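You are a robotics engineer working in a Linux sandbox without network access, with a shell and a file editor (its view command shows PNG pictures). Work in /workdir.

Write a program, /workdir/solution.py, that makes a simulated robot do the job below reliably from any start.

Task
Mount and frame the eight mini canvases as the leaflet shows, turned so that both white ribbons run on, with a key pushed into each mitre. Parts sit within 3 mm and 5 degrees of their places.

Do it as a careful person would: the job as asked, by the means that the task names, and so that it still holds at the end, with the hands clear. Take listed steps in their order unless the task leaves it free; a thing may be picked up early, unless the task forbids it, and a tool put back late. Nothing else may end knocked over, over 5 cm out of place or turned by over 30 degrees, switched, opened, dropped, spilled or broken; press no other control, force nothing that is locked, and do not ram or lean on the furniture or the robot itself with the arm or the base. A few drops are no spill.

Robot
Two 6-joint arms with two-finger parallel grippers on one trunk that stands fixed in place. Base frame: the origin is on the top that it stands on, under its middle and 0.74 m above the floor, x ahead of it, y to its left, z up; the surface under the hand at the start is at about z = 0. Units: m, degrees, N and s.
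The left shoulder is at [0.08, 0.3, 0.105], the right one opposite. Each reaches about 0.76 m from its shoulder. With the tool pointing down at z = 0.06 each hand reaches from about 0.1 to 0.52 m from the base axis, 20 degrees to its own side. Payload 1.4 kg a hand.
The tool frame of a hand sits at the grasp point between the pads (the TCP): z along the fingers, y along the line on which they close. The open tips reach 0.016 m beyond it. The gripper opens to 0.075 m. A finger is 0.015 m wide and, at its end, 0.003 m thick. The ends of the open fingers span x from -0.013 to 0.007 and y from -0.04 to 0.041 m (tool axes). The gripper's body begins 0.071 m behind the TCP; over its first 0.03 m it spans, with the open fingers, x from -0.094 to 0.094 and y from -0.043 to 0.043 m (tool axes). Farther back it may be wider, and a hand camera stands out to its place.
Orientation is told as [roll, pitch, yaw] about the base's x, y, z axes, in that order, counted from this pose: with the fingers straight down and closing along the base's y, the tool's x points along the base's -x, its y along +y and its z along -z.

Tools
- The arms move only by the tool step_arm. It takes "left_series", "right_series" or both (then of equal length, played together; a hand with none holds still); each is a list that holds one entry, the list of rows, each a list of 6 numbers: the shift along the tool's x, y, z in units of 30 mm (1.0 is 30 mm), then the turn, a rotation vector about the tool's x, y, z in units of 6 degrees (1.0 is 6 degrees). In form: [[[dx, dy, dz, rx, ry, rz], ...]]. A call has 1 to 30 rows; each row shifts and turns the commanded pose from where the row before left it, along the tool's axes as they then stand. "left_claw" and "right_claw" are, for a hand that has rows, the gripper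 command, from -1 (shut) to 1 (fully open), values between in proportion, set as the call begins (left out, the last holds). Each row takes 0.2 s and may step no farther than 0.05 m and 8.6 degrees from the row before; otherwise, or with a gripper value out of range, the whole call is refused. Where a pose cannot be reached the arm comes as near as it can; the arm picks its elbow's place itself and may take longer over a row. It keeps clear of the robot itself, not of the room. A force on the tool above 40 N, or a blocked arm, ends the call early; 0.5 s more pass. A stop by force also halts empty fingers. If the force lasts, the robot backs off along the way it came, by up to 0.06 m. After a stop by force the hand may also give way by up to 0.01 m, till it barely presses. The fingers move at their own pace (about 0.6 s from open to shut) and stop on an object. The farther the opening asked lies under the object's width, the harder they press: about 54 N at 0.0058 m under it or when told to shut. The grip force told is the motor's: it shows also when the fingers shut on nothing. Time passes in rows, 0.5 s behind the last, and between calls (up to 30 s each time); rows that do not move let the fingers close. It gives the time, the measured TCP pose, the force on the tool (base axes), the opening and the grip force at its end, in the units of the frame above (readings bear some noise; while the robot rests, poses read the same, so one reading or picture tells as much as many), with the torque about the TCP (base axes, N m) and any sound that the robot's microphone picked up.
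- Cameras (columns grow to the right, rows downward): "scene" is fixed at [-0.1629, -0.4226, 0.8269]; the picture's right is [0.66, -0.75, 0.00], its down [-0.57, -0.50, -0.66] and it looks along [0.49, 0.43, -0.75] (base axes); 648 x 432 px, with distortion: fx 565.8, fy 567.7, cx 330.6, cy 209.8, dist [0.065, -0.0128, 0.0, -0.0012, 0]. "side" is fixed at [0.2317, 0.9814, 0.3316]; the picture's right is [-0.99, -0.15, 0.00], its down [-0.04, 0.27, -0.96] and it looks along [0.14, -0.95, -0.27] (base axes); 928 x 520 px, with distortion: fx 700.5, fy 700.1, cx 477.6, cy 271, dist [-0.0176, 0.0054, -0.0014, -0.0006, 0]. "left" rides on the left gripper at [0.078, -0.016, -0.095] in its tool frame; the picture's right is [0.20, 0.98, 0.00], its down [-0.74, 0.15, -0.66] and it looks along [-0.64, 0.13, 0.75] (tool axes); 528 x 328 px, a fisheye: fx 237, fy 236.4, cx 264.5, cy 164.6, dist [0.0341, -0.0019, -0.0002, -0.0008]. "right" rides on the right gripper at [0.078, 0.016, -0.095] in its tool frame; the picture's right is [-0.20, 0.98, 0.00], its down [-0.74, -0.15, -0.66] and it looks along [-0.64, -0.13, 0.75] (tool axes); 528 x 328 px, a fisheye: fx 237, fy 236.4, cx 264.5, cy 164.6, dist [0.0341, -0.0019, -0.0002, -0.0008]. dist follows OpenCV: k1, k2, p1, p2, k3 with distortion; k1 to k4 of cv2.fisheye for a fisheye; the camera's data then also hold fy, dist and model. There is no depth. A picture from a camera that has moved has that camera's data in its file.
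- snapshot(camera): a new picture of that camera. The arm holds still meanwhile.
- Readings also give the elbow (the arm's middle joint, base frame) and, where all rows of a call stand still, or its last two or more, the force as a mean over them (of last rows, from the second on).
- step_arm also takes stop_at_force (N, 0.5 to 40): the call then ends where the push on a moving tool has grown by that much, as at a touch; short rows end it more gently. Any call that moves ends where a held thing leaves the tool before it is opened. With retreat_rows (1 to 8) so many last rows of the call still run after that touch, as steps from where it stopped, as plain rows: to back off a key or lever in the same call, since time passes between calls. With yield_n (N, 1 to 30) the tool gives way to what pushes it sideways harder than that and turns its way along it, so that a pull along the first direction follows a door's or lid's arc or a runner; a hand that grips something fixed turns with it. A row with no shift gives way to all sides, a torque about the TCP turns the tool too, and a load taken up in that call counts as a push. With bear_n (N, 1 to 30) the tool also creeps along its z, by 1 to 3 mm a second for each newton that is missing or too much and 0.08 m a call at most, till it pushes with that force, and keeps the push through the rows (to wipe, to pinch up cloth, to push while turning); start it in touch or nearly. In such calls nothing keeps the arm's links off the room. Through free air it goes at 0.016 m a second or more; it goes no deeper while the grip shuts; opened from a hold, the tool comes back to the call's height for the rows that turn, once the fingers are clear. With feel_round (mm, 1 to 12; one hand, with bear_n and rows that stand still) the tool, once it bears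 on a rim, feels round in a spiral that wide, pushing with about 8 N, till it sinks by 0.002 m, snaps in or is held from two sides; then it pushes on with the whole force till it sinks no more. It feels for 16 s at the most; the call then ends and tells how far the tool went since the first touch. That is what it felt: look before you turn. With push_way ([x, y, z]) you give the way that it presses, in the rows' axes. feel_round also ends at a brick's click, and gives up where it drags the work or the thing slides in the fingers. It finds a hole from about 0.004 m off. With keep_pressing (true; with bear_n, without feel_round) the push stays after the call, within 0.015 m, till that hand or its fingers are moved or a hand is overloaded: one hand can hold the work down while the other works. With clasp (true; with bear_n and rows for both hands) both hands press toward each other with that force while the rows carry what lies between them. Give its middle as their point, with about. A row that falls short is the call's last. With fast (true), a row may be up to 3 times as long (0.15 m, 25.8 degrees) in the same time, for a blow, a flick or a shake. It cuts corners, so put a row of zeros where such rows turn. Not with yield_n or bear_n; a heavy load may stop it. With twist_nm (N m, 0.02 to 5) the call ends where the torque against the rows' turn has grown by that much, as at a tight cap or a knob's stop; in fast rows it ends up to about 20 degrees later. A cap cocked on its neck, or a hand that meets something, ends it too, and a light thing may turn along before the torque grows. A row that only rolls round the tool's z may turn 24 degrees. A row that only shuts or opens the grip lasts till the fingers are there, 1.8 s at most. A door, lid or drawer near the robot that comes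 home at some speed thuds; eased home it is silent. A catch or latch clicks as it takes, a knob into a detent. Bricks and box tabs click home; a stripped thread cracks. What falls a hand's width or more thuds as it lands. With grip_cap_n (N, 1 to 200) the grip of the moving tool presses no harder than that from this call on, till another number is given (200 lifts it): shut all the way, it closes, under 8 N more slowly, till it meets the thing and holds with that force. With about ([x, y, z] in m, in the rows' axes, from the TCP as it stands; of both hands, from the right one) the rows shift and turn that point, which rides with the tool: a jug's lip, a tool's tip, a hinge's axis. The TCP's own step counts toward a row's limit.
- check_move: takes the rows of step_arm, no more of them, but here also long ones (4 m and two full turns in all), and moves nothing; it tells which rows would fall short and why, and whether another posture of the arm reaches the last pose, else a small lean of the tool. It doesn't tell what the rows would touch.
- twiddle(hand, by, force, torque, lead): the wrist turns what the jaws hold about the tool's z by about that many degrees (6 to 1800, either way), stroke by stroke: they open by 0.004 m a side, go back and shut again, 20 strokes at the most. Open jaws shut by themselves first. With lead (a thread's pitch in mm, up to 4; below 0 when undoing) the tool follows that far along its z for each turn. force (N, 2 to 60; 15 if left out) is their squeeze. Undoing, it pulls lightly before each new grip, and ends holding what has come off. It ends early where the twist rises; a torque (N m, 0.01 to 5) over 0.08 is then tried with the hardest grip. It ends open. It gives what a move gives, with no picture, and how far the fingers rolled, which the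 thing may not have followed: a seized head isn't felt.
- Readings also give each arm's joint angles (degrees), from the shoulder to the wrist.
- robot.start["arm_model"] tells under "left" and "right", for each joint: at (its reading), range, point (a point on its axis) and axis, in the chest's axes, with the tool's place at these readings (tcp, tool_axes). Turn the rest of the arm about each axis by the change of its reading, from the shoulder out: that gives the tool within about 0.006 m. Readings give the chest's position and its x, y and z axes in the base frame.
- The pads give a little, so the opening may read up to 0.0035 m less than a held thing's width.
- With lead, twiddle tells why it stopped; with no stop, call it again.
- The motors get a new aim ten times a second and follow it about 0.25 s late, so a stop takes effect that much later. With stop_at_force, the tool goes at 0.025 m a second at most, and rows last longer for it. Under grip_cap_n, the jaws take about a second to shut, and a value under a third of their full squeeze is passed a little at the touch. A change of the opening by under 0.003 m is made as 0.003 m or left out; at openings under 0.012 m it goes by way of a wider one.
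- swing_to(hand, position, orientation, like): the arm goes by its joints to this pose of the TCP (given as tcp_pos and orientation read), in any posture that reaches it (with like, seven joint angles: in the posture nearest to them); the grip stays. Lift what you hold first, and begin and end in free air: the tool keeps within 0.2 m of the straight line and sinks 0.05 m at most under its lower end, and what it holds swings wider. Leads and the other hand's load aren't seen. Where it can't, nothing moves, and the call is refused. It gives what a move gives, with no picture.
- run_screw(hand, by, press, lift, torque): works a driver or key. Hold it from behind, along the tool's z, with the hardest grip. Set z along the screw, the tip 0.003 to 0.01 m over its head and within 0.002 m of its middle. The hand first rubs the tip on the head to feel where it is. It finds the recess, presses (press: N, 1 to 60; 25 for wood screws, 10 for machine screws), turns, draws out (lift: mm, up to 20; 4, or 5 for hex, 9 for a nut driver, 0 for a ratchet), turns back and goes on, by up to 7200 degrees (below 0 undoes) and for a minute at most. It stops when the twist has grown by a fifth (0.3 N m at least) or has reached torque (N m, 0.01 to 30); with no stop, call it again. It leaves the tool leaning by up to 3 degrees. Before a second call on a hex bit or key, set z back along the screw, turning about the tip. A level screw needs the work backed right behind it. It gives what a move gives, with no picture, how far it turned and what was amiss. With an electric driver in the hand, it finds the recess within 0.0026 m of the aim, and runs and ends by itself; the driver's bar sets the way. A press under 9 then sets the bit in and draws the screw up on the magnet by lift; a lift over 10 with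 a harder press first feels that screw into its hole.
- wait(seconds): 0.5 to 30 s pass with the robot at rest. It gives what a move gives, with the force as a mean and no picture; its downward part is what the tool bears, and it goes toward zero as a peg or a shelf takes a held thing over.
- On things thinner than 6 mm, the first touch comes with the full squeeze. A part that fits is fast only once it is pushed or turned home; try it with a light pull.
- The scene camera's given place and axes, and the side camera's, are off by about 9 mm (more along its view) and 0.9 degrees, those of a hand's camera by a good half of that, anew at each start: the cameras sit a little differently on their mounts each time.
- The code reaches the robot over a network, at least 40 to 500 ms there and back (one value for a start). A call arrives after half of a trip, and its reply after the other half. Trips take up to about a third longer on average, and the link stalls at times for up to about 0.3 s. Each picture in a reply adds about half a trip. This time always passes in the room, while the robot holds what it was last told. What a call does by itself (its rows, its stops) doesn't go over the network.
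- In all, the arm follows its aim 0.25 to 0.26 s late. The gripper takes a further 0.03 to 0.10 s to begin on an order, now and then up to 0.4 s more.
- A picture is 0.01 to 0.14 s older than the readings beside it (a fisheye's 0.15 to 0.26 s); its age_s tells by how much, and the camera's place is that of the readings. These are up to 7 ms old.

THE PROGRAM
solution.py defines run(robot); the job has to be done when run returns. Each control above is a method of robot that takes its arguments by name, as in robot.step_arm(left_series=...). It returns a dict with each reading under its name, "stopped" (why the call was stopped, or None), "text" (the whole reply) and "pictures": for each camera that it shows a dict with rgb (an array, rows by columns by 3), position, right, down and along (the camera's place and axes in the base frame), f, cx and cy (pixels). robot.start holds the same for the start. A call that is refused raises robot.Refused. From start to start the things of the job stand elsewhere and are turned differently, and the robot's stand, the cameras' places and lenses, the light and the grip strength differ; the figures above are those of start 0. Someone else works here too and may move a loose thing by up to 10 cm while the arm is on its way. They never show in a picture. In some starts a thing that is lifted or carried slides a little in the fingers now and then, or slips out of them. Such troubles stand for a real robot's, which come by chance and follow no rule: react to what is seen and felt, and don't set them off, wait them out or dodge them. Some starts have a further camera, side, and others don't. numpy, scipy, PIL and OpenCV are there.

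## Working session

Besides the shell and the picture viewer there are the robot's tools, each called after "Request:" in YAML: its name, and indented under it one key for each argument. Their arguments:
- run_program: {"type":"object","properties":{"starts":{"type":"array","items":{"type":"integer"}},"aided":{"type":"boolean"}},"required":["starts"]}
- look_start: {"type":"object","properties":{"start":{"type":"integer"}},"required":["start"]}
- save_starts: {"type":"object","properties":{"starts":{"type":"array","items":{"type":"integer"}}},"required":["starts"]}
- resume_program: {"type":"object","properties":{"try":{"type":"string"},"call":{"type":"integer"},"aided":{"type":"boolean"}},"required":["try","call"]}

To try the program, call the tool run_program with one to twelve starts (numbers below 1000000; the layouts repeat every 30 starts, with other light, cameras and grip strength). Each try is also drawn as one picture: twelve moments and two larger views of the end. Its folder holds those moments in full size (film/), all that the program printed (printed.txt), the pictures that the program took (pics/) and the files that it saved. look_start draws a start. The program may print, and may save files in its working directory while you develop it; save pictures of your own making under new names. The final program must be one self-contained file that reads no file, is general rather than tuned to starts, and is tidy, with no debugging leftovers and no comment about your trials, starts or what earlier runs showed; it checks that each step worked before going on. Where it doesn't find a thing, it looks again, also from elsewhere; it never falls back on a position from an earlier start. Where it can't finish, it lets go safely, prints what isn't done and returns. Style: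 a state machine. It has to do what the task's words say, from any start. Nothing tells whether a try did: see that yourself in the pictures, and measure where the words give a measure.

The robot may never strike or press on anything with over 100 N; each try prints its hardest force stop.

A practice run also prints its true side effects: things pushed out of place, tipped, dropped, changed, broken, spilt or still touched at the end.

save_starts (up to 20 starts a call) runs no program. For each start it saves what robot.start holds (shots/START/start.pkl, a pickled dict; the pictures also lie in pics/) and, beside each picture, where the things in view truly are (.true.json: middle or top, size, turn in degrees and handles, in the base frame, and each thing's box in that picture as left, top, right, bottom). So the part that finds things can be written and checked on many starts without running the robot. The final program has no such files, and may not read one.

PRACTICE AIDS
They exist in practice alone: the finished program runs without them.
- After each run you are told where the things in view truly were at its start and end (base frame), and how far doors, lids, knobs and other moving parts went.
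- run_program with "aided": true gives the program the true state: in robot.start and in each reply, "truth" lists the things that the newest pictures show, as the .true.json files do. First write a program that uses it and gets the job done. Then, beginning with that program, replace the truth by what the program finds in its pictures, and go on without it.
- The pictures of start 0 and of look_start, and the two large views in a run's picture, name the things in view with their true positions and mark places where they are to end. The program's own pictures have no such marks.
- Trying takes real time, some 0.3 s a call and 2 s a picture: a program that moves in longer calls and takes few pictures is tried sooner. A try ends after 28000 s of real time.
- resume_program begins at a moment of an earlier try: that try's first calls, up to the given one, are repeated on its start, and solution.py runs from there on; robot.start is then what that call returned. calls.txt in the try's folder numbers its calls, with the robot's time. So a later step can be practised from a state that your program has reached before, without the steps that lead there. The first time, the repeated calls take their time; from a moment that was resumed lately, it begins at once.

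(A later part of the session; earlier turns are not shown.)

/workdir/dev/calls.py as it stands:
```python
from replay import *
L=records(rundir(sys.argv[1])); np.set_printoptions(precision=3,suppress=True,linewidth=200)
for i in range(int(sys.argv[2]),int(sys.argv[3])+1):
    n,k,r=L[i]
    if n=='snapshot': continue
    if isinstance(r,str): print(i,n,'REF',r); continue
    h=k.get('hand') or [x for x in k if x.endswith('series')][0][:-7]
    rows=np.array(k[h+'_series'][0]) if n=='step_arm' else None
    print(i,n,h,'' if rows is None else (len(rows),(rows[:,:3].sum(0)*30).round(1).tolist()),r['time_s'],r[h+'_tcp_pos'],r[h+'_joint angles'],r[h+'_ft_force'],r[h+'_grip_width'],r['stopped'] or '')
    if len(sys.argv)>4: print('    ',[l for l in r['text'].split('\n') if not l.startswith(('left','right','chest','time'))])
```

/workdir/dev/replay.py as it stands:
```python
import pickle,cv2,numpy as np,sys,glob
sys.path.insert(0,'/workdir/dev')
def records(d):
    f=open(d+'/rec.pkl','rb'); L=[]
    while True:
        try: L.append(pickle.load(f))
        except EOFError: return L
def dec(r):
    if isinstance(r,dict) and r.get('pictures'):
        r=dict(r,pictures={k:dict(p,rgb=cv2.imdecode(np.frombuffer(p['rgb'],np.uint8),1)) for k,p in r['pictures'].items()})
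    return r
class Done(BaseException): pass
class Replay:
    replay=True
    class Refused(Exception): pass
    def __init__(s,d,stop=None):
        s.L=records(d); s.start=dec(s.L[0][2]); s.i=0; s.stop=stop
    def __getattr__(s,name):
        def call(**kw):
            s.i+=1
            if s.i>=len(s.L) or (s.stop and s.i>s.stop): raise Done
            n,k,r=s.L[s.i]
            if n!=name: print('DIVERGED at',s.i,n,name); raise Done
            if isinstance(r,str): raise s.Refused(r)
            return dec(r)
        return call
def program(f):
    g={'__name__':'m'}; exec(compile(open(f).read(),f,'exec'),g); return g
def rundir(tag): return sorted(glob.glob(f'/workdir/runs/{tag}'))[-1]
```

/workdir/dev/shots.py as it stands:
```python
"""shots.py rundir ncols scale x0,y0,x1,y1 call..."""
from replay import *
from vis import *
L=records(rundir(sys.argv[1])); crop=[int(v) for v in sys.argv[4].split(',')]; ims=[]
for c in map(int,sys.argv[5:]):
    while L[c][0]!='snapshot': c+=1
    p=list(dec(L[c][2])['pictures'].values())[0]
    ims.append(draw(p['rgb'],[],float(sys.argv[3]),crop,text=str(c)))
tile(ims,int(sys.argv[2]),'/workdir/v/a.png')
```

Request:
run_program:
  starts: [151,152,153,157,158,164,166,177,173,175,163,168]

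```text
start 151: the program ran to its end; ended at 920 s after 564 calls; force stops 0; side effects: none; picture: runs/025_start151/film.png
truly, at the start (base frame, m): long frame bar middle [0.469, -0.117, 0.01], turned -90.0 degrees; long frame bar middle [0.517, -0.125, 0.01], turned 90.0 degrees; short frame bar middle [0.232, 0.097, 0.01], turned -7.0 degrees; short frame bar middle [0.277, -0.358, 0.01], turned -166.0 degrees; bow-tie key middle [0.25, 0.187, 0.009], turned 162.0 degrees; bow-tie key middle [0.108, -0.409, 0.009], turned 6.0 degrees; bow-tie key middle [0.395, 0.109, 0.009], turned 82.0 degrees; bow-tie key middle [0.483, -0.445, 0.009], turned 106.0 degrees; purple mini canvas middle [0.449, -0.527, 0.008], turned -59.0 degrees; blue mini canvas middle [0.45, 0.103, 0.008], turned 13.0 degrees; teal mini canvas middle [0.624, -0.472, 0.008], turned -136.0 degrees; green mini canvas middle [0.316, 0.183, 0.008], turned -88.0 degrees; pink mini canvas middle [0.547, 0.18, 0.008], turned 20.0 degrees; red mini canvas middle [0.465, -0.389, 0.008], turned -175.0 degrees; orange mini canvas middle [0.144, 0.173, 0.008], turned -100.0 degrees; yellow mini canvas middle [0.29, -0.492, 0.008], turned 124.0 degrees
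truly, at the end (base frame, m): long frame bar middle [0.237, -0.125, 0.024], turned 90.0 degrees; long frame bar middle [0.402, -0.125, 0.024], turned -90.0 degrees; short frame bar middle [0.32, 0.023, 0.024], turned 0.0 degrees; short frame bar middle [0.32, -0.272, 0.024], turned 180.0 degrees; bow-tie key middle [0.24, 0.02, 0.033], turned -135.0 degrees; bow-tie key middle [0.24, -0.269, 0.033], turned 135.0 degrees; bow-tie key middle [0.399, 0.02, 0.033], turned -46.0 degrees; bow-tie key middle [0.399, -0.269, 0.033], turned 45.0 degrees; purple mini canvas middle [0.352, -0.027, 0.03], turned -90.0 degrees; blue mini canvas middle [0.352, -0.092, 0.03], turned -90.0 degrees; teal mini canvas middle [0.353, -0.157, 0.03], turned -89.0 degrees; green mini canvas middle [0.353, -0.223, 0.03], turned -90.0 degrees; pink mini canvas middle [0.287, -0.027, 0.03], turned -90.0 degrees; red mini canvas middle [0.287, -0.093, 0.03], turned -90.0 degrees; orange mini canvas middle [0.287, -0.158, 0.03], turned -90.0 degrees; yellow mini canvas middle [0.287, -0.223, 0.03], turned -90.0 degrees
All canvases, bars and keys are in place.

start 152: the program ran to its end; ended at 740 s after 377 calls; force stops 0; side effects: none; picture: runs/025_start152/film.png
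truly, at the start (base frame, m): long frame bar middle [0.465, -0.125, 0.01], turned -90.0 degrees; long frame bar middle [0.517, -0.125, 0.01], turned 90.0 degrees; short frame bar middle [0.307, 0.079, 0.01], turned 1.0 degrees; short frame bar middle [0.444, -0.416, 0.01], turned -2.0 degrees; bow-tie key middle [0.288, 0.132, 0.009], turned -141.0 degrees; bow-tie key middle [0.315, -0.349, 0.009], turned -116.0 degrees; bow-tie key middle [0.34, 0.14, 0.009], turned -55.0 degrees; bow-tie key middle [0.464, -0.327, 0.009], turned -167.0 degrees; purple mini canvas middle [0.159, -0.337, 0.008], turned 36.0 degrees; blue mini canvas middle [0.416, 0.153, 0.008], turned 167.0 degrees; teal mini canvas middle [0.481, -0.509, 0.008], turned -58.0 degrees; green mini canvas middle [0.117, 0.132, 0.008], turned 12.0 degrees; pink mini canvas middle [0.63, 0.162, 0.008], turned -52.0 degrees; red mini canvas middle [0.228, -0.49, 0.008], turned -6.0 degrees; orange mini canvas middle [0.508, 0.235, 0.008], turned 139.0 degrees; yellow mini canvas middle [0.157, -0.214, 0.008], turned 24.0 degrees
truly, at the end (base frame, m): long frame bar middle [0.465, -0.125, 0.01], turned -90.0 degrees; long frame bar middle [0.517, -0.125, 0.01], turned 90.0 degrees; short frame bar middle [0.307, 0.079, 0.01], turned 1.0 degrees; short frame bar middle [0.444, -0.416, 0.01], turned -2.0 degrees; bow-tie key middle [0.288, 0.132, 0.009], turned -141.0 degrees; bow-tie key middle [0.315, -0.349, 0.009], turned -116.0 degrees; bow-tie key middle [0.34, 0.14, 0.009], turned -55.0 degrees; bow-tie key middle [0.464, -0.327, 0.009], turned -167.0 degrees; purple mini canvas middle [0.352, -0.028, 0.03], turned -90.0 degrees; blue mini canvas middle [0.352, -0.093, 0.03], turned -90.0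 degrees; teal mini canvas middle [0.352, -0.157, 0.03], turned -90.0 degrees; green mini canvas middle [0.352, -0.222, 0.03], turned -90.0 degrees; pink mini canvas middle [0.288, -0.028, 0.03], turned -90.0 degrees; red mini canvas middle [0.287, -0.092, 0.03], turned -90.0 degrees; orange mini canvas middle [0.287, -0.157, 0.03], turned -90.0 degrees; yellow mini canvas middle [0.176, -0.207, 0.025], turned 24.0 degrees
Not done: yellow canvas, long bar, long bar, short bar, short bar, key, key, key, key

start 153: the program ran to its end; ended at 842 s after 574 calls; force stops 0; side effects: none; picture: runs/025_start153/film.png
truly, at the start (base frame, m): long frame bar middle [0.465, 0.175, 0.01], turned -90.0 degrees; long frame bar middle [0.509, 0.161, 0.01], turned 90.0 degrees; short frame bar middle [0.341, 0.38, 0.01], turned -3.0 degrees; short frame bar middle [0.154, 0.185, 0.01], turned -95.0 degrees; bow-tie key middle [0.576, 0.416, 0.009], turned -74.0 degrees; bow-tie key middle [0.415, -0.129, 0.009], turned -9.0 degrees; bow-tie key middle [0.527, 0.445, 0.009], turned -17.0 degrees; bow-tie key middle [0.454, -0.199, 0.009], turned 96.0 degrees; purple mini canvas middle [0.345, -0.076, 0.008], turned 117.0 degrees; blue mini canvas middle [0.653, 0.403, 0.008], turned -133.0 degrees; teal mini canvas middle [0.488, -0.084, 0.008], turned 173.0 degrees; green mini canvas middle [0.131, 0.441, 0.008], turned -59.0 degrees; pink mini canvas middle [0.366, 0.453, 0.008], turned 114.0 degrees; red mini canvas middle [0.114, 0.021, 0.008], turned -106.0 degrees; orange mini canvas middle [0.263, 0.451, 0.008], turned -111.0 degrees; yellow mini canvas middle [0.34, -0.186, 0.008], turned 168.0 degrees
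truly, at the end (base frame, m): long frame bar middle [0.237, 0.176, 0.024], turned 90.0 degrees; long frame bar middle [0.402, 0.175, 0.024], turned -90.0 degrees; short frame bar middle [0.32, 0.028, 0.024], turned -180.0 degrees; short frame bar middle [0.32, 0.323, 0.024], turned 0.0 degrees; bow-tie key middle [0.4, 0.319, 0.033], turned -45.0 degrees; bow-tie key middle [0.24, 0.031, 0.033], turned -44.0 degrees; bow-tie key middle [0.4, 0.031, 0.033], turned -136.0 degrees; bow-tie key middle [0.24, 0.32, 0.033], turned -135.0 degrees; purple mini canvas middle [0.353, 0.272, 0.03], turned -90.0 degrees; blue mini canvas middle [0.352, 0.207, 0.03], turned -91.0 degrees; teal mini canvas middle [0.353, 0.143, 0.03], turned -90.0 degrees; green mini canvas middle [0.352, 0.078, 0.03], turned -90.0 degrees; pink mini canvas middle [0.288, 0.273, 0.03], turned -90.0 degrees; red mini canvas middle [0.287, 0.208, 0.03], turned -90.0 degrees; orange mini canvas middle [0.287, 0.143, 0.03], turned -90.0 degrees; yellow mini canvas middle [0.288, 0.077, 0.03], turned -90.0 degrees
All canvases, bars and keys are in place.

start 157: the program ran to its end; ended at 1111 s after 618 calls; force stops 0; side effects: none; picture: runs/025_start157/film.png
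truly, at the start (base frame, m): long frame bar middle [0.474, -0.306, 0.01], turned -90.0 degrees; long frame bar middle [0.517, -0.325, 0.01], turned 90.0 degrees; short frame bar middle [0.159, -0.365, 0.01], turned 86.0 degrees; short frame bar middle [0.338, -0.546, 0.01], turned 3.0 degrees; bow-tie key middle [0.508, -0.084, 0.009], turned 164.0 degrees; bow-tie key middle [0.095, -0.438, 0.009], turned -78.0 degrees; bow-tie key middle [0.422, -0.109, 0.009], turned 24.0 degrees; bow-tie key middle [0.611, -0.619, 0.009], turned -56.0 degrees; purple mini canvas middle [0.483, -0.74, 0.008], turned -1.0 degrees; blue mini canvas middle [0.391, -0.031, 0.008], turned 34.0 degrees; teal mini canvas middle [0.495, -0.573, 0.008], turned 24.0 degrees; green mini canvas middle [0.125, -0.154, 0.008], turned 25.0 degrees; pink mini canvas middle [0.574, -0.05, 0.008], turned -117.0 degrees; red mini canvas middle [0.447, -0.657, 0.008], turned 28.0 degrees; orange mini canvas middle [0.258, -0.067, 0.008], turned 113.0 degrees; yellow mini canvas middle [0.177, -0.627, 0.008], turned -110.0 degrees
truly, at the end (base frame, m): long frame bar middle [0.237, -0.325, 0.024], turned 90.0 degrees; long frame bar middle [0.402, -0.325, 0.024], turned -90.0 degrees; short frame bar middle [0.32, -0.472, 0.024], turned -180.0 degrees; short frame bar middle [0.32, -0.177, 0.024], turned 0.0 degrees; bow-tie key middle [0.4, -0.469, 0.033], turned 45.0 degrees; bow-tie key middle [0.399, -0.181, 0.033], turned -45.0 degrees; bow-tie key middle [0.24, -0.469, 0.033], turned 135.0 degrees; bow-tie key middle [0.24, -0.18, 0.033], turned 45.0 degrees; purple mini canvas middle [0.352, -0.227, 0.03], turned -90.0 degrees; blue mini canvas middle [0.352, -0.293, 0.03], turned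 -90.0 degrees; teal mini canvas middle [0.352, -0.358, 0.03], turned -90.0 degrees; green mini canvas middle [0.352, -0.422, 0.03], turned -90.0 degrees; pink mini canvas middle [0.287, -0.228, 0.03], turned -90.0 degrees; red mini canvas middle [0.288, -0.293, 0.03], turned -90.0 degrees; orange mini canvas middle [0.288, -0.357, 0.03], turned -90.0 degrees; yellow mini canvas middle [0.288, -0.422, 0.03], turned -90.0 degrees
All canvases, bars and keys are in place.

start 158: the program ran to its end; ended at 825 s after 491 calls; force stops 0; side effects: none; picture: runs/025_start158/film.png
truly, at the start (base frame, m): long frame bar middle [0.466, -0.117, 0.01], turned -93.0 degrees; long frame bar middle [0.517, -0.125, 0.01], turned 90.0 degrees; short frame bar middle [0.199, 0.091, 0.01], turned -4.0 degrees; short frame bar middle [0.247, -0.332, 0.01], turned -178.0 degrees; bow-tie key middle [0.394, 0.086, 0.009], turned 123.0 degrees; bow-tie key middle [0.298, -0.505, 0.009], turned -86.0 degrees; bow-tie key middle [0.46, 0.224, 0.009], turned 66.0 degrees; bow-tie key middle [0.445, -0.482, 0.009], turned 152.0 degrees; purple mini canvas middle [0.347, -0.436, 0.008], turned -22.0 degrees; blue mini canvas middle [0.481, 0.142, 0.008], turned -88.0 degrees; teal mini canvas middle [0.487, -0.406, 0.008], turned -42.0 degrees; green mini canvas middle [0.207, 0.166, 0.008], turned 54.0 degrees; pink mini canvas middle [0.603, 0.168, 0.008], turned -7.0 degrees; red mini canvas middle [0.393, -0.353, 0.008], turned -160.0 degrees; orange mini canvas middle [0.307, 0.171, 0.008], turned -23.0 degrees; yellow mini canvas middle [0.133, -0.439, 0.008], turned -95.0 degrees
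truly, at the end (base frame, m): long frame bar middle [0.402, -0.125, 0.024], turned -90.0 degrees; long frame bar middle [0.237, -0.125, 0.024], turned 90.0 degrees; short frame bar middle [0.32, 0.023, 0.024], turned 0.0 degrees; short frame bar middle [0.32, -0.273, 0.024], turned -180.0 degrees; bow-tie key middle [0.24, 0.019, 0.033], turned -135.0 degrees; bow-tie key middle [0.24, -0.269, 0.033], turned -45.0 degrees; bow-tie key middle [0.399, 0.02, 0.033], turned -45.0 degrees; bow-tie key middle [0.399, -0.27, 0.033], turned -134.0 degrees; purple mini canvas middle [0.352, -0.028, 0.03], turned -90.0 degrees; blue mini canvas middle [0.353, -0.093, 0.03], turned -90.0 degrees; teal mini canvas middle [0.352, -0.157, 0.03], turned -90.0 degrees; green mini canvas middle [0.352, -0.223, 0.03], turned -90.0 degrees; pink mini canvas middle [0.287, -0.028, 0.03], turned -90.0 degrees; red mini canvas middle [0.287, -0.093, 0.03], turned -90.0 degrees; orange mini canvas middle [0.287, -0.158, 0.03], turned -90.0 degrees; yellow mini canvas middle [0.287, -0.222, 0.03], turned -90.0 degrees
All canvases, bars and keys are in place.

start 164: the program ran to its end; ended at 811 s after 490 calls; force stops 0; side effects: none; picture: runs/025_start164/film.png
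truly, at the start (base frame, m): long frame bar middle [0.472, -0.038, 0.01], turned -90.0 degrees; long frame bar middle [0.518, -0.025, 0.01], turned 89.0 degrees; short frame bar middle [0.125, 0.108, 0.01], turned 87.0 degrees; short frame bar middle [0.233, -0.244, 0.01], turned -177.0 degrees; bow-tie key middle [0.461, 0.311, 0.009], turned 128.0 degrees; bow-tie key middle [0.087, -0.072, 0.009], turned 36.0 degrees; bow-tie key middle [0.346, 0.269, 0.009], turned 104.0 degrees; bow-tie key middle [0.545, -0.29, 0.009], turned -36.0 degrees; purple mini canvas middle [0.38, -0.305, 0.008], turned 46.0 degrees; blue mini canvas middle [0.42, 0.231, 0.008], turned 144.0 degrees; teal mini canvas middle [0.522, -0.442, 0.008], turned -10.0 degrees; green mini canvas middle [0.212, 0.262, 0.008], turned -88.0 degrees; pink mini canvas middle [0.501, 0.376, 0.008], turned -9.0 degrees; red mini canvas middle [0.48, -0.309, 0.008], turned 59.0 degrees; orange mini canvas middle [0.151, -0.048, 0.008], turned -61.0 degrees; yellow mini canvas middle [0.201, -0.356, 0.008], turned -140.0 degrees
truly, at the end (base frame, m): long frame bar middle [0.402, -0.025, 0.024], turned -90.0 degrees; long frame bar middle [0.237, -0.025, 0.024], turned 90.0 degrees; short frame bar middle [0.32, 0.123, 0.024], turned 0.0 degrees; short frame bar middle [0.32, -0.172, 0.024], turned 180.0 degrees; bow-tie key middle [0.399, 0.12, 0.033], turned -45.0 degrees; bow-tie key middle [0.399, -0.17, 0.033], turned -134.0 degrees; bow-tie key middle [0.24, 0.12, 0.033], turned 45.0 degrees; bow-tie key middle [0.24, -0.169, 0.033], turned -46.0 degrees; purple mini canvas middle [0.352, 0.073, 0.03], turned -90.0 degrees; blue mini canvas middle [0.352, 0.008, 0.03], turned -90.0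 degrees; teal mini canvas middle [0.352, -0.057, 0.03], turned -90.0 degrees; green mini canvas middle [0.353, -0.122, 0.03], turned -90.0 degrees; pink mini canvas middle [0.287, 0.073, 0.03], turned -90.0 degrees; red mini canvas middle [0.287, 0.007, 0.03], turned -90.0 degrees; orange mini canvas middle [0.288, -0.057, 0.03], turned -91.0 degrees; yellow mini canvas middle [0.287, -0.122, 0.03], turned -90.0 degrees
All canvases, bars and keys are in place.

start 166: the program ran to its end; ended at 825 s after 548 calls; force stops 0; side effects: none; picture: runs/025_start166/film.png
truly, at the start (base frame, m): long frame bar middle [0.467, 0.086, 0.01], turned -93.0 degrees; long frame bar middle [0.518, 0.074, 0.01], turned 90.0 degrees; short frame bar middle [0.356, 0.299, 0.01], turned -4.0 degrees; short frame bar middle [0.356, -0.156, 0.01], turned -174.0 degrees; bow-tie key middle [0.525, 0.383, 0.009], turned 97.0 degrees; bow-tie key middle [0.307, -0.269, 0.009], turned -164.0 degrees; bow-tie key middle [0.607, 0.45, 0.009], turned -6.0 degrees; bow-tie key middle [0.369, -0.244, 0.009], turned -101.0 degrees; purple mini canvas middle [0.173, -0.309, 0.008], turned 20.0 degrees; blue mini canvas middle [0.402, 0.364, 0.008], turned -92.0 degrees; teal mini canvas middle [0.441, -0.316, 0.008], turned -91.0 degrees; green mini canvas middle [0.17, 0.374, 0.008], turned 74.0 degrees; pink mini canvas middle [0.619, 0.349, 0.008], turned 134.0 degrees; red mini canvas middle [0.064, -0.113, 0.008], turned 39.0 degrees; orange mini canvas middle [0.272, 0.363, 0.008], turned -173.0 degrees; yellow mini canvas middle [0.196, -0.212, 0.008], turned 166.0 degrees
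truly, at the end (base frame, m): long frame bar middle [0.237, 0.075, 0.024], turned 90.0 degrees; long frame bar middle [0.402, 0.076, 0.024], turned -90.0 degrees; short frame bar middle [0.319, 0.223, 0.024], turned 0.0 degrees; short frame bar middle [0.32, -0.073, 0.024], turned 180.0 degrees; bow-tie key middle [0.398, 0.22, 0.033], turned 135.0 degrees; bow-tie key middle [0.24, -0.07, 0.033], turned -45.0 degrees; bow-tie key middle [0.239, 0.219, 0.033], turned -135.0 degrees; bow-tie key middle [0.399, -0.069, 0.033], turned 45.0 degrees; purple mini canvas middle [0.352, 0.173, 0.03], turned -89.0 degrees; blue mini canvas middle [0.352, 0.108, 0.03], turned -90.0 degrees; teal mini canvas middle [0.352, 0.042, 0.03], turned -89.0 degrees; green mini canvas middle [0.352, -0.022, 0.03], turned -90.0 degrees; pink mini canvas middle [0.287, 0.172, 0.03], turned -90.0 degrees; red mini canvas middle [0.287, 0.107, 0.03], turned -89.0 degrees; orange mini canvas middle [0.288, 0.043, 0.03], turned -90.0 degrees; yellow mini canvas middle [0.287, -0.023, 0.03], turned -90.0 degrees
All canvases, bars and keys are in place.

start 177: the program ran to its end; ended at 817 s after 531 calls; force stops 0; side effects: none; picture: runs/025_start177/film.png
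truly, at the start (base frame, m): long frame bar middle [0.462, 0.038, 0.01], turned -92.0 degrees; long frame bar middle [0.518, -0.029, 0.01], turned 89.0 degrees; short frame bar middle [0.333, 0.251, 0.01], turned -5.0 degrees; short frame bar middle [0.352, -0.225, 0.01], turned 178.0 degrees; bow-tie key middle [0.465, 0.342, 0.009], turned 27.0 degrees; bow-tie key middle [0.499, 0.262, 0.009], turned 134.0 degrees; bow-tie key middle [0.46, -0.322, 0.009], turned 152.0 degrees; purple mini canvas middle [0.307, -0.299, 0.008], turned 119.0 degrees; blue mini canvas middle [0.147, 0.234, 0.008], turned -36.0 degrees; teal mini canvas middle [0.39, -0.305, 0.008], turned -80.0 degrees; green mini canvas middle [0.173, 0.321, 0.008], turned -110.0 degrees; pink mini canvas middle [0.605, 0.319, 0.008], turned -8.0 degrees; red mini canvas middle [0.199, -0.353, 0.008], turned 73.0 degrees; orange mini canvas middle [0.334, 0.326, 0.008], turned -98.0 degrees; yellow mini canvas middle [0.121, -0.115, 0.008], turned 28.0 degrees; knurled nut middle [0.405, 0.398, 0.02], turned -90.0 degrees
truly, at the end (base frame, m): long frame bar middle [0.402, 0.025, 0.024], turned -90.0 degrees; long frame bar middle [0.237, 0.025, 0.024], turned 90.0 degrees; short frame bar middle [0.32, 0.173, 0.024], turned 0.0 degrees; short frame bar middle [0.32, -0.123, 0.024], turned 180.0 degrees; bow-tie key middle [0.24, 0.169, 0.033], turned -135.0 degrees; bow-tie key middle [0.4, -0.12, 0.033], turned -135.0 degrees; bow-tie key middle [0.399, 0.17, 0.033], turned 135.0 degrees; bow-tie key middle [0.24, -0.12, 0.033], turned -45.0 degrees; purple mini canvas middle [0.353, 0.122, 0.03], turned -90.0 degrees; blue mini canvas middle [0.352, 0.058, 0.03], turned -90.0 degrees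; teal mini canvas middle [0.352, -0.008, 0.03], turned -90.0 degrees; green mini canvas middle [0.353, -0.073, 0.03], turned -90.0 degrees; pink mini canvas middle [0.288, 0.122, 0.03], turned -90.0 degrees; red mini canvas middle [0.288, 0.057, 0.03], turned -90.0 degrees; orange mini canvas middle [0.288, -0.007, 0.03], turned -90.0 degrees; yellow mini canvas middle [0.287, -0.072, 0.03], turned -90.0 degrees
All canvases, bars and keys are in place.

start 173: the program ran to its end; ended at 937 s after 557 calls; force stops 0; side effects: none; picture: runs/025_start173/film.png
truly, at the start (base frame, m): long frame bar middle [0.425, 0.15, 0.01], turned -90.0 degrees; long frame bar middle [0.467, 0.125, 0.01], turned 90.0 degrees; short frame bar middle [0.259, 0.339, 0.01], turned 2.0 degrees; short frame bar middle [0.293, -0.1, 0.01], turned -178.0 degrees; bow-tie key middle [0.478, 0.388, 0.009], turned -107.0 degrees; bow-tie key middle [0.437, -0.12, 0.009], turned -162.0 degrees; bow-tie key middle [0.413, 0.536, 0.009], turned 137.0 degrees; bow-tie key middle [0.112, -0.019, 0.009], turned -63.0 degrees; purple mini canvas middle [0.289, -0.17, 0.008], turned 136.0 degrees; blue mini canvas middle [0.262, 0.408, 0.008], turned -144.0 degrees; teal mini canvas middle [0.537, -0.169, 0.008], turned -133.0 degrees; green mini canvas middle [0.143, 0.414, 0.008], turned 1.0 degrees; pink mini canvas middle [0.378, 0.413, 0.008], turned -135.0 degrees; red mini canvas middle [0.316, -0.282, 0.008], turned -95.0 degrees; orange mini canvas middle [-0.003, 0.199, 0.008], turned -3.0 degrees; yellow mini canvas middle [0.176, -0.234, 0.008], turned 109.0 degrees
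truly, at the end (base frame, m): long frame bar middle [0.352, 0.125, 0.024], turned -90.0 degrees; long frame bar middle [0.187, 0.126, 0.024], turned 90.0 degrees; short frame bar middle [0.27, 0.273, 0.024], turned 0.0 degrees; short frame bar middle [0.27, -0.022, 0.024], turned -180.0 degrees; bow-tie key middle [0.19, 0.27, 0.033], turned 45.0 degrees; bow-tie key middle [0.19, -0.019, 0.033], turned -45.0 degrees; bow-tie key middle [0.349, -0.019, 0.033], turned 45.0 degrees; bow-tie key middle [0.349, 0.27, 0.033], turned -45.0 degrees; purple mini canvas middle [0.302, 0.222, 0.03], turned -90.0 degrees; blue mini canvas middle [0.302, 0.157, 0.03], turned -90.0 degrees; teal mini canvas middle [0.302, 0.092, 0.03], turned -90.0 degrees; green mini canvas middle [0.302, 0.028, 0.03], turned -90.0 degrees; pink mini canvas middle [0.237, 0.222, 0.03], turned -90.0 degrees; red mini canvas middle [0.238, 0.157, 0.03], turned -90.0 degrees; orange mini canvas middle [0.237, 0.093, 0.03], turned -90.0 degrees; yellow mini canvas middle [0.237, 0.028, 0.03], turned -90.0 degrees
All canvases, bars and keys are in place.

start 175: the program ran to its end; ended at 769 s after 548 calls; force stops 0; side effects: none; picture: runs/025_start175/film.png
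truly, at the start (base frame, m): long frame bar middle [0.471, 0.191, 0.01], turned -88.0 degrees; long frame bar middle [0.517, 0.175, 0.01], turned 90.0 degrees; short frame bar middle [0.362, 0.393, 0.01], turned -7.0 degrees; short frame bar middle [0.319, -0.044, 0.01], turned -180.0 degrees; bow-tie key middle [0.463, 0.582, 0.009], turned -82.0 degrees; bow-tie key middle [0.478, -0.035, 0.009], turned 106.0 degrees; bow-tie key middle [0.501, 0.542, 0.009], turned 57.0 degrees; bow-tie key middle [0.555, -0.148, 0.009], turned 122.0 degrees; purple mini canvas middle [0.146, -0.197, 0.008], turned -80.0 degrees; blue mini canvas middle [0.444, 0.47, 0.008], turned -63.0 degrees; teal mini canvas middle [0.27, -0.105, 0.008], turned -2.0 degrees; green mini canvas middle [0.144, 0.242, 0.008], turned -11.0 degrees; pink mini canvas middle [0.263, 0.48, 0.008], turned -89.0 degrees; red mini canvas middle [0.106, -0.007, 0.008], turned -57.0 degrees; orange mini canvas middle [0.577, 0.449, 0.008], turned 78.0 degrees; yellow mini canvas middle [0.278, -0.222, 0.008], turned -29.0 degrees
truly, at the end (base frame, m): long frame bar middle [0.402, 0.175, 0.024], turned -90.0 degrees; long frame bar middle [0.237, 0.175, 0.024], turned 90.0 degrees; short frame bar middle [0.32, 0.323, 0.024], turned 0.0 degrees; short frame bar middle [0.32, 0.028, 0.024], turned -180.0 degrees; bow-tie key middle [0.399, 0.031, 0.033], turned -136.0 degrees; bow-tie key middle [0.24, 0.031, 0.033], turned 135.0 degrees; bow-tie key middle [0.24, 0.32, 0.033], turned -135.0 degrees; bow-tie key middle [0.399, 0.32, 0.033], turned -44.0 degrees; purple mini canvas middle [0.352, 0.273, 0.03], turned -90.0 degrees; blue mini canvas middle [0.353, 0.207, 0.03], turned -90.0 degrees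; teal mini canvas middle [0.352, 0.142, 0.03], turned -90.0 degrees; green mini canvas middle [0.352, 0.078, 0.03], turned -90.0 degrees; pink mini canvas middle [0.287, 0.272, 0.03], turned -90.0 degrees; red mini canvas middle [0.287, 0.208, 0.03], turned -90.0 degrees; orange mini canvas middle [0.287, 0.143, 0.03], turned -90.0 degrees; yellow mini canvas middle [0.288, 0.078, 0.03], turned -90.0 degrees
All canvases, bars and keys are in place.

start 163: the program ran to its end; ended at 788 s after 534 calls; force stops 0; side effects: none; picture: runs/025_start163/film.png
truly, at the start (base frame, m): long frame bar middle [0.46, -0.104, 0.01], turned -87.0 degrees; long frame bar middle [0.516, -0.137, 0.01], turned 89.0 degrees; short frame bar middle [0.31, 0.081, 0.01], turned 0.0 degrees; short frame bar middle [0.425, -0.352, 0.01], turned 177.0 degrees; bow-tie key middle [0.38, 0.181, 0.009], turned 136.0 degrees; bow-tie key middle [0.317, -0.505, 0.009], turned 27.0 degrees; bow-tie key middle [0.644, 0.139, 0.009], turned -34.0 degrees; bow-tie key middle [0.334, -0.458, 0.009], turned -105.0 degrees; purple mini canvas middle [0.185, -0.338, 0.008], turned -81.0 degrees; blue mini canvas middle [0.495, 0.296, 0.008], turned 37.0 degrees; teal mini canvas middle [0.475, -0.471, 0.008], turned -128.0 degrees; green mini canvas middle [0.126, -0.017, 0.008], turned -93.0 degrees; pink mini canvas middle [0.513, 0.197, 0.008], turned 137.0 degrees; red mini canvas middle [0.188, -0.475, 0.008], turned 95.0 degrees; orange mini canvas middle [0.134, 0.172, 0.008], turned -81.0 degrees; yellow mini canvas middle [0.266, -0.423, 0.008], turned 138.0 degrees
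truly, at the end (base frame, m): long frame bar middle [0.402, -0.125, 0.024], turned -90.0 degrees; long frame bar middle [0.237, -0.125, 0.024], turned 90.0 degrees; short frame bar middle [0.32, 0.022, 0.024], turned 0.0 degrees; short frame bar middle [0.32, -0.272, 0.024], turned -180.0 degrees; bow-tie key middle [0.399, 0.02, 0.033], turned -45.0 degrees; bow-tie key middle [0.24, 0.019, 0.033], turned 45.0 degrees; bow-tie key middle [0.399, -0.269, 0.033], turned -136.0 degrees; bow-tie key middle [0.24, -0.27, 0.033], turned -45.0 degrees; purple mini canvas middle [0.352, -0.028, 0.03], turned -90.0 degrees; blue mini canvas middle [0.352, -0.092, 0.03], turned -90.0 degrees; teal mini canvas middle [0.352, -0.158, 0.03], turned -90.0 degrees; green mini canvas middle [0.352, -0.223, 0.03], turned -90.0 degrees; pink mini canvas middle [0.287, -0.028, 0.03], turned -90.0 degrees; red mini canvas middle [0.287, -0.093, 0.03], turned -90.0 degrees; orange mini canvas middle [0.287, -0.158, 0.03], turned -90.0 degrees; yellow mini canvas middle [0.287, -0.223, 0.03], turned -90.0 degrees
All canvases, bars and keys are in place.

start 168: the program ran to its end; ended at 930 s after 555 calls; force stops 0; side effects: none; picture: runs/025_start168/film.png
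truly, at the start (base frame, m): long frame bar middle [0.47, -0.222, 0.01], turned -88.0 degrees; long frame bar middle [0.517, -0.225, 0.01], turned 90.0 degrees; short frame bar middle [0.333, -0.007, 0.01], turned -1.0 degrees; short frame bar middle [0.337, -0.434, 0.01], turned -180.0 degrees; bow-tie key middle [0.463, 0.083, 0.009], turned 31.0 degrees; bow-tie key middle [0.187, -0.289, 0.009], turned 158.0 degrees; bow-tie key middle [0.32, 0.044, 0.009], turned 142.0 degrees; bow-tie key middle [0.142, -0.31, 0.009], turned -57.0 degrees; purple mini canvas middle [0.377, -0.632, 0.008], turned -166.0 degrees; blue mini canvas middle [0.663, 0.109, 0.008], turned -139.0 degrees; teal mini canvas middle [0.506, -0.636, 0.008], turned -85.0 degrees; green mini canvas middle [0.129, -0.106, 0.008], turned -15.0 degrees; pink mini canvas middle [0.581, 0.056, 0.008], turned -107.0 degrees; red mini canvas middle [0.294, -0.61, 0.008], turned -140.0 degrees; orange mini canvas middle [0.135, -0.002, 0.008], turned -111.0 degrees; yellow mini canvas middle [0.198, -0.488, 0.008], turned 93.0 degrees
truly, at the end (base frame, m): long frame bar middle [0.403, -0.225, 0.024], turned -90.0 degrees; long frame bar middle [0.238, -0.225, 0.024], turned 90.0 degrees; short frame bar middle [0.32, -0.078, 0.024], turned 0.0 degrees; short frame bar middle [0.32, -0.373, 0.024], turned -180.0 degrees; bow-tie key middle [0.241, -0.08, 0.033], turned 45.0 degrees; bow-tie key middle [0.24, -0.37, 0.033], turned 135.0 degrees; bow-tie key middle [0.4, -0.369, 0.033], turned 44.0 degrees; bow-tie key middle [0.399, -0.081, 0.033], turned -45.0 degrees; purple mini canvas middle [0.352, -0.128, 0.03], turned -90.0 degrees; blue mini canvas middle [0.352, -0.192, 0.03],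 turned -90.0 degrees; teal mini canvas middle [0.353, -0.258, 0.03], turned -90.0 degrees; green mini canvas middle [0.352, -0.322, 0.03], turned -90.0 degrees; pink mini canvas middle [0.288, -0.128, 0.03], turned -90.0 degrees; red mini canvas middle [0.287, -0.193, 0.03], turned -90.0 degrees; orange mini canvas middle [0.287, -0.257, 0.03], turned -90.0 degrees; yellow mini canvas middle [0.288, -0.323, 0.03], turned -90.0 degrees
All canvases, bars and keys are in place.
```

```bash
cd /workdir/dev && grep -n "yellow" ../runs/025_start152/out.txt | cut -c1-200 | head; n=$(grep -n "choose -> approach yellow" ../runs/025_start152/out.txt | head -1 | cut -d: -f1); sed -n "$n,+22p" ../runs/025_start152/out.txt | cut -c1-220
```

```text
8:[13 31s]    found yellow canvas (0.156 -0.213 -0.000 y23 t0) 
55:[89 167s] choose -> approach yellow canvas (0.156 -0.214 -0.000 y24 t0) right cost 0.68 pitch 0 seat (0.287 -0.223 0.022 y-90 t0) sb0 
57:[97 184s]    LOST yellow canvas False
[89 167s] choose -> approach yellow canvas (0.156 -0.214 -0.000 y24 t0) right cost 0.68 pitch 0 seat (0.287 -0.223 0.022 y-90 t0) sb0 
[93 180s] approach -> descend [  1.73  -1.41 -51.53  -0.06  -0.01   0.67] 
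[97 184s]    LOST yellow canvas False
[97 184s]    mitres long bar -4
[98 187s] descend -> search  
[100 190s] search -> search missing yell 
[102 194s] search -> search missing yell 
[105 203s] search -> search missing yell 
[107 206s] search -> search missing yell 
[109 209s] search -> search missing yell 
[111 214s] search -> search missing yell 
[114 223s] search -> search missing yell 
[116 230s] search -> search missing yell 
[116 230s] choose -> approach red canvas (0.226 -0.489 -0.000 y-7 t0) right cost 0.98 pitch 20 seat (0.287 -0.093 0.022 y-90 t0) sb0 
[119 236s] approach -> descend [ -3.19   1.95 -49.15  -0.07  -0.39   0.29] 
[121 238s] descend -> grip [ 0.57 -0.13 -0.96 -0.17  0.27 -0.38] 
[122 240s] grip -> lift 0.0493 
[124 243s] lift -> bring  
[126 248s] bring -> aim red canvas (0.289 -0.095 0.063 y-90 t0) right cost 0.51 pitch 20 seat (0.287 -0.093 0.022 y-90 t0) sb0 
[131 254s] aim -> ease_in [-0.36 -0.25  4.61 -0.91  0.18 -0.15] m0 n0 [-1.4 -1.   1.2] 
[131 254s] ease_in -> press [-0.36 -0.25  4.61 -0.91  0.18 -0.15] m0 n0 [-1.4 -1.   1.2] 
[133 256s]    push [ 0.  0. -3.] [-0.40 -0.15  0.05 -0.43  0.51 -0.15] [ 0.2 -3.   5.9]
[133 256s] press -> release [-0.40 -0.15  0.05 -0.43  0.51 -0.15] m0 n0 [ 0.2 -3.   5.9] 
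```

```bash
cd /workdir/dev && export OMP_NUM_THREADS=1 OPENBLAS_NUM_THREADS=1 && python calls.py 025_start152 90 100 t | cut -c1-250; python shots.py 025_start152 2 1.2 0,0,528,328 93 95 97 100
```

```text
90 swing_to right  168.9 [0.3488, -0.2158, 0.0825] [8.2, 4.1, 0.0, 110.0, 64.0, 90.6, 93.6] [0.7, -0.3, 0.0] 0.0563 
     []
91 step_arm right (30, [124.1, -29.5, -59.1]) 175.6 [0.2175, -0.1751, 0.1239] [40.5, -18.1, 0.0, 119.2, 65.9, 92.2, -1.2] [1.9, 1.0, 1.0] 0.0563 
     []
92 step_arm right (19, [47.4, 45.0, 43.6]) 180.0 [0.1607, -0.207, 0.0738] [58.9, -27.4, 0.0, 136.9, 69.4, 90.1, -59.3] [1.4, 2.2, 1.0] 0.0563 
     []
94 step_arm right (6, [-2.7, -5.3, 33.1]) 182.1 [0.158, -0.2063, 0.0408] [60.0, -26.2, 0.0, 143.8, 61.2, 90.1, -58.7] [1.0, -1.3, 1.6] 0.0563 
     []
96 step_arm right (5, [2.4, -1.4, 18.9]) 183.9 [0.1618, -0.2078, 0.0228] [60.1, -25.0, 0.0, 147.6, 55.8, 91.6, -58.2] [0.7, 0.4, 2.0] 0.0563 
     []
98 step_arm right (9, [2.6, -6.0, -60.5]) 186.7 [0.1621, -0.2098, 0.0714] [59.6, -28.2, 0.0, 138.0, 68.7, 91.7, -58.8] [-0.2, 0.2, -1.6] 0.0563 
     []
99 step_arm right (11, [-57.4, -121.3, -56.2]) 189.8 [0.2359, -0.096, 0.1258] [68.1, 9.6, 0.0, 100.2, 78.6, 109.4, -50.2] [0.0, -4.0, -2.0] 0.012 
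     []
```

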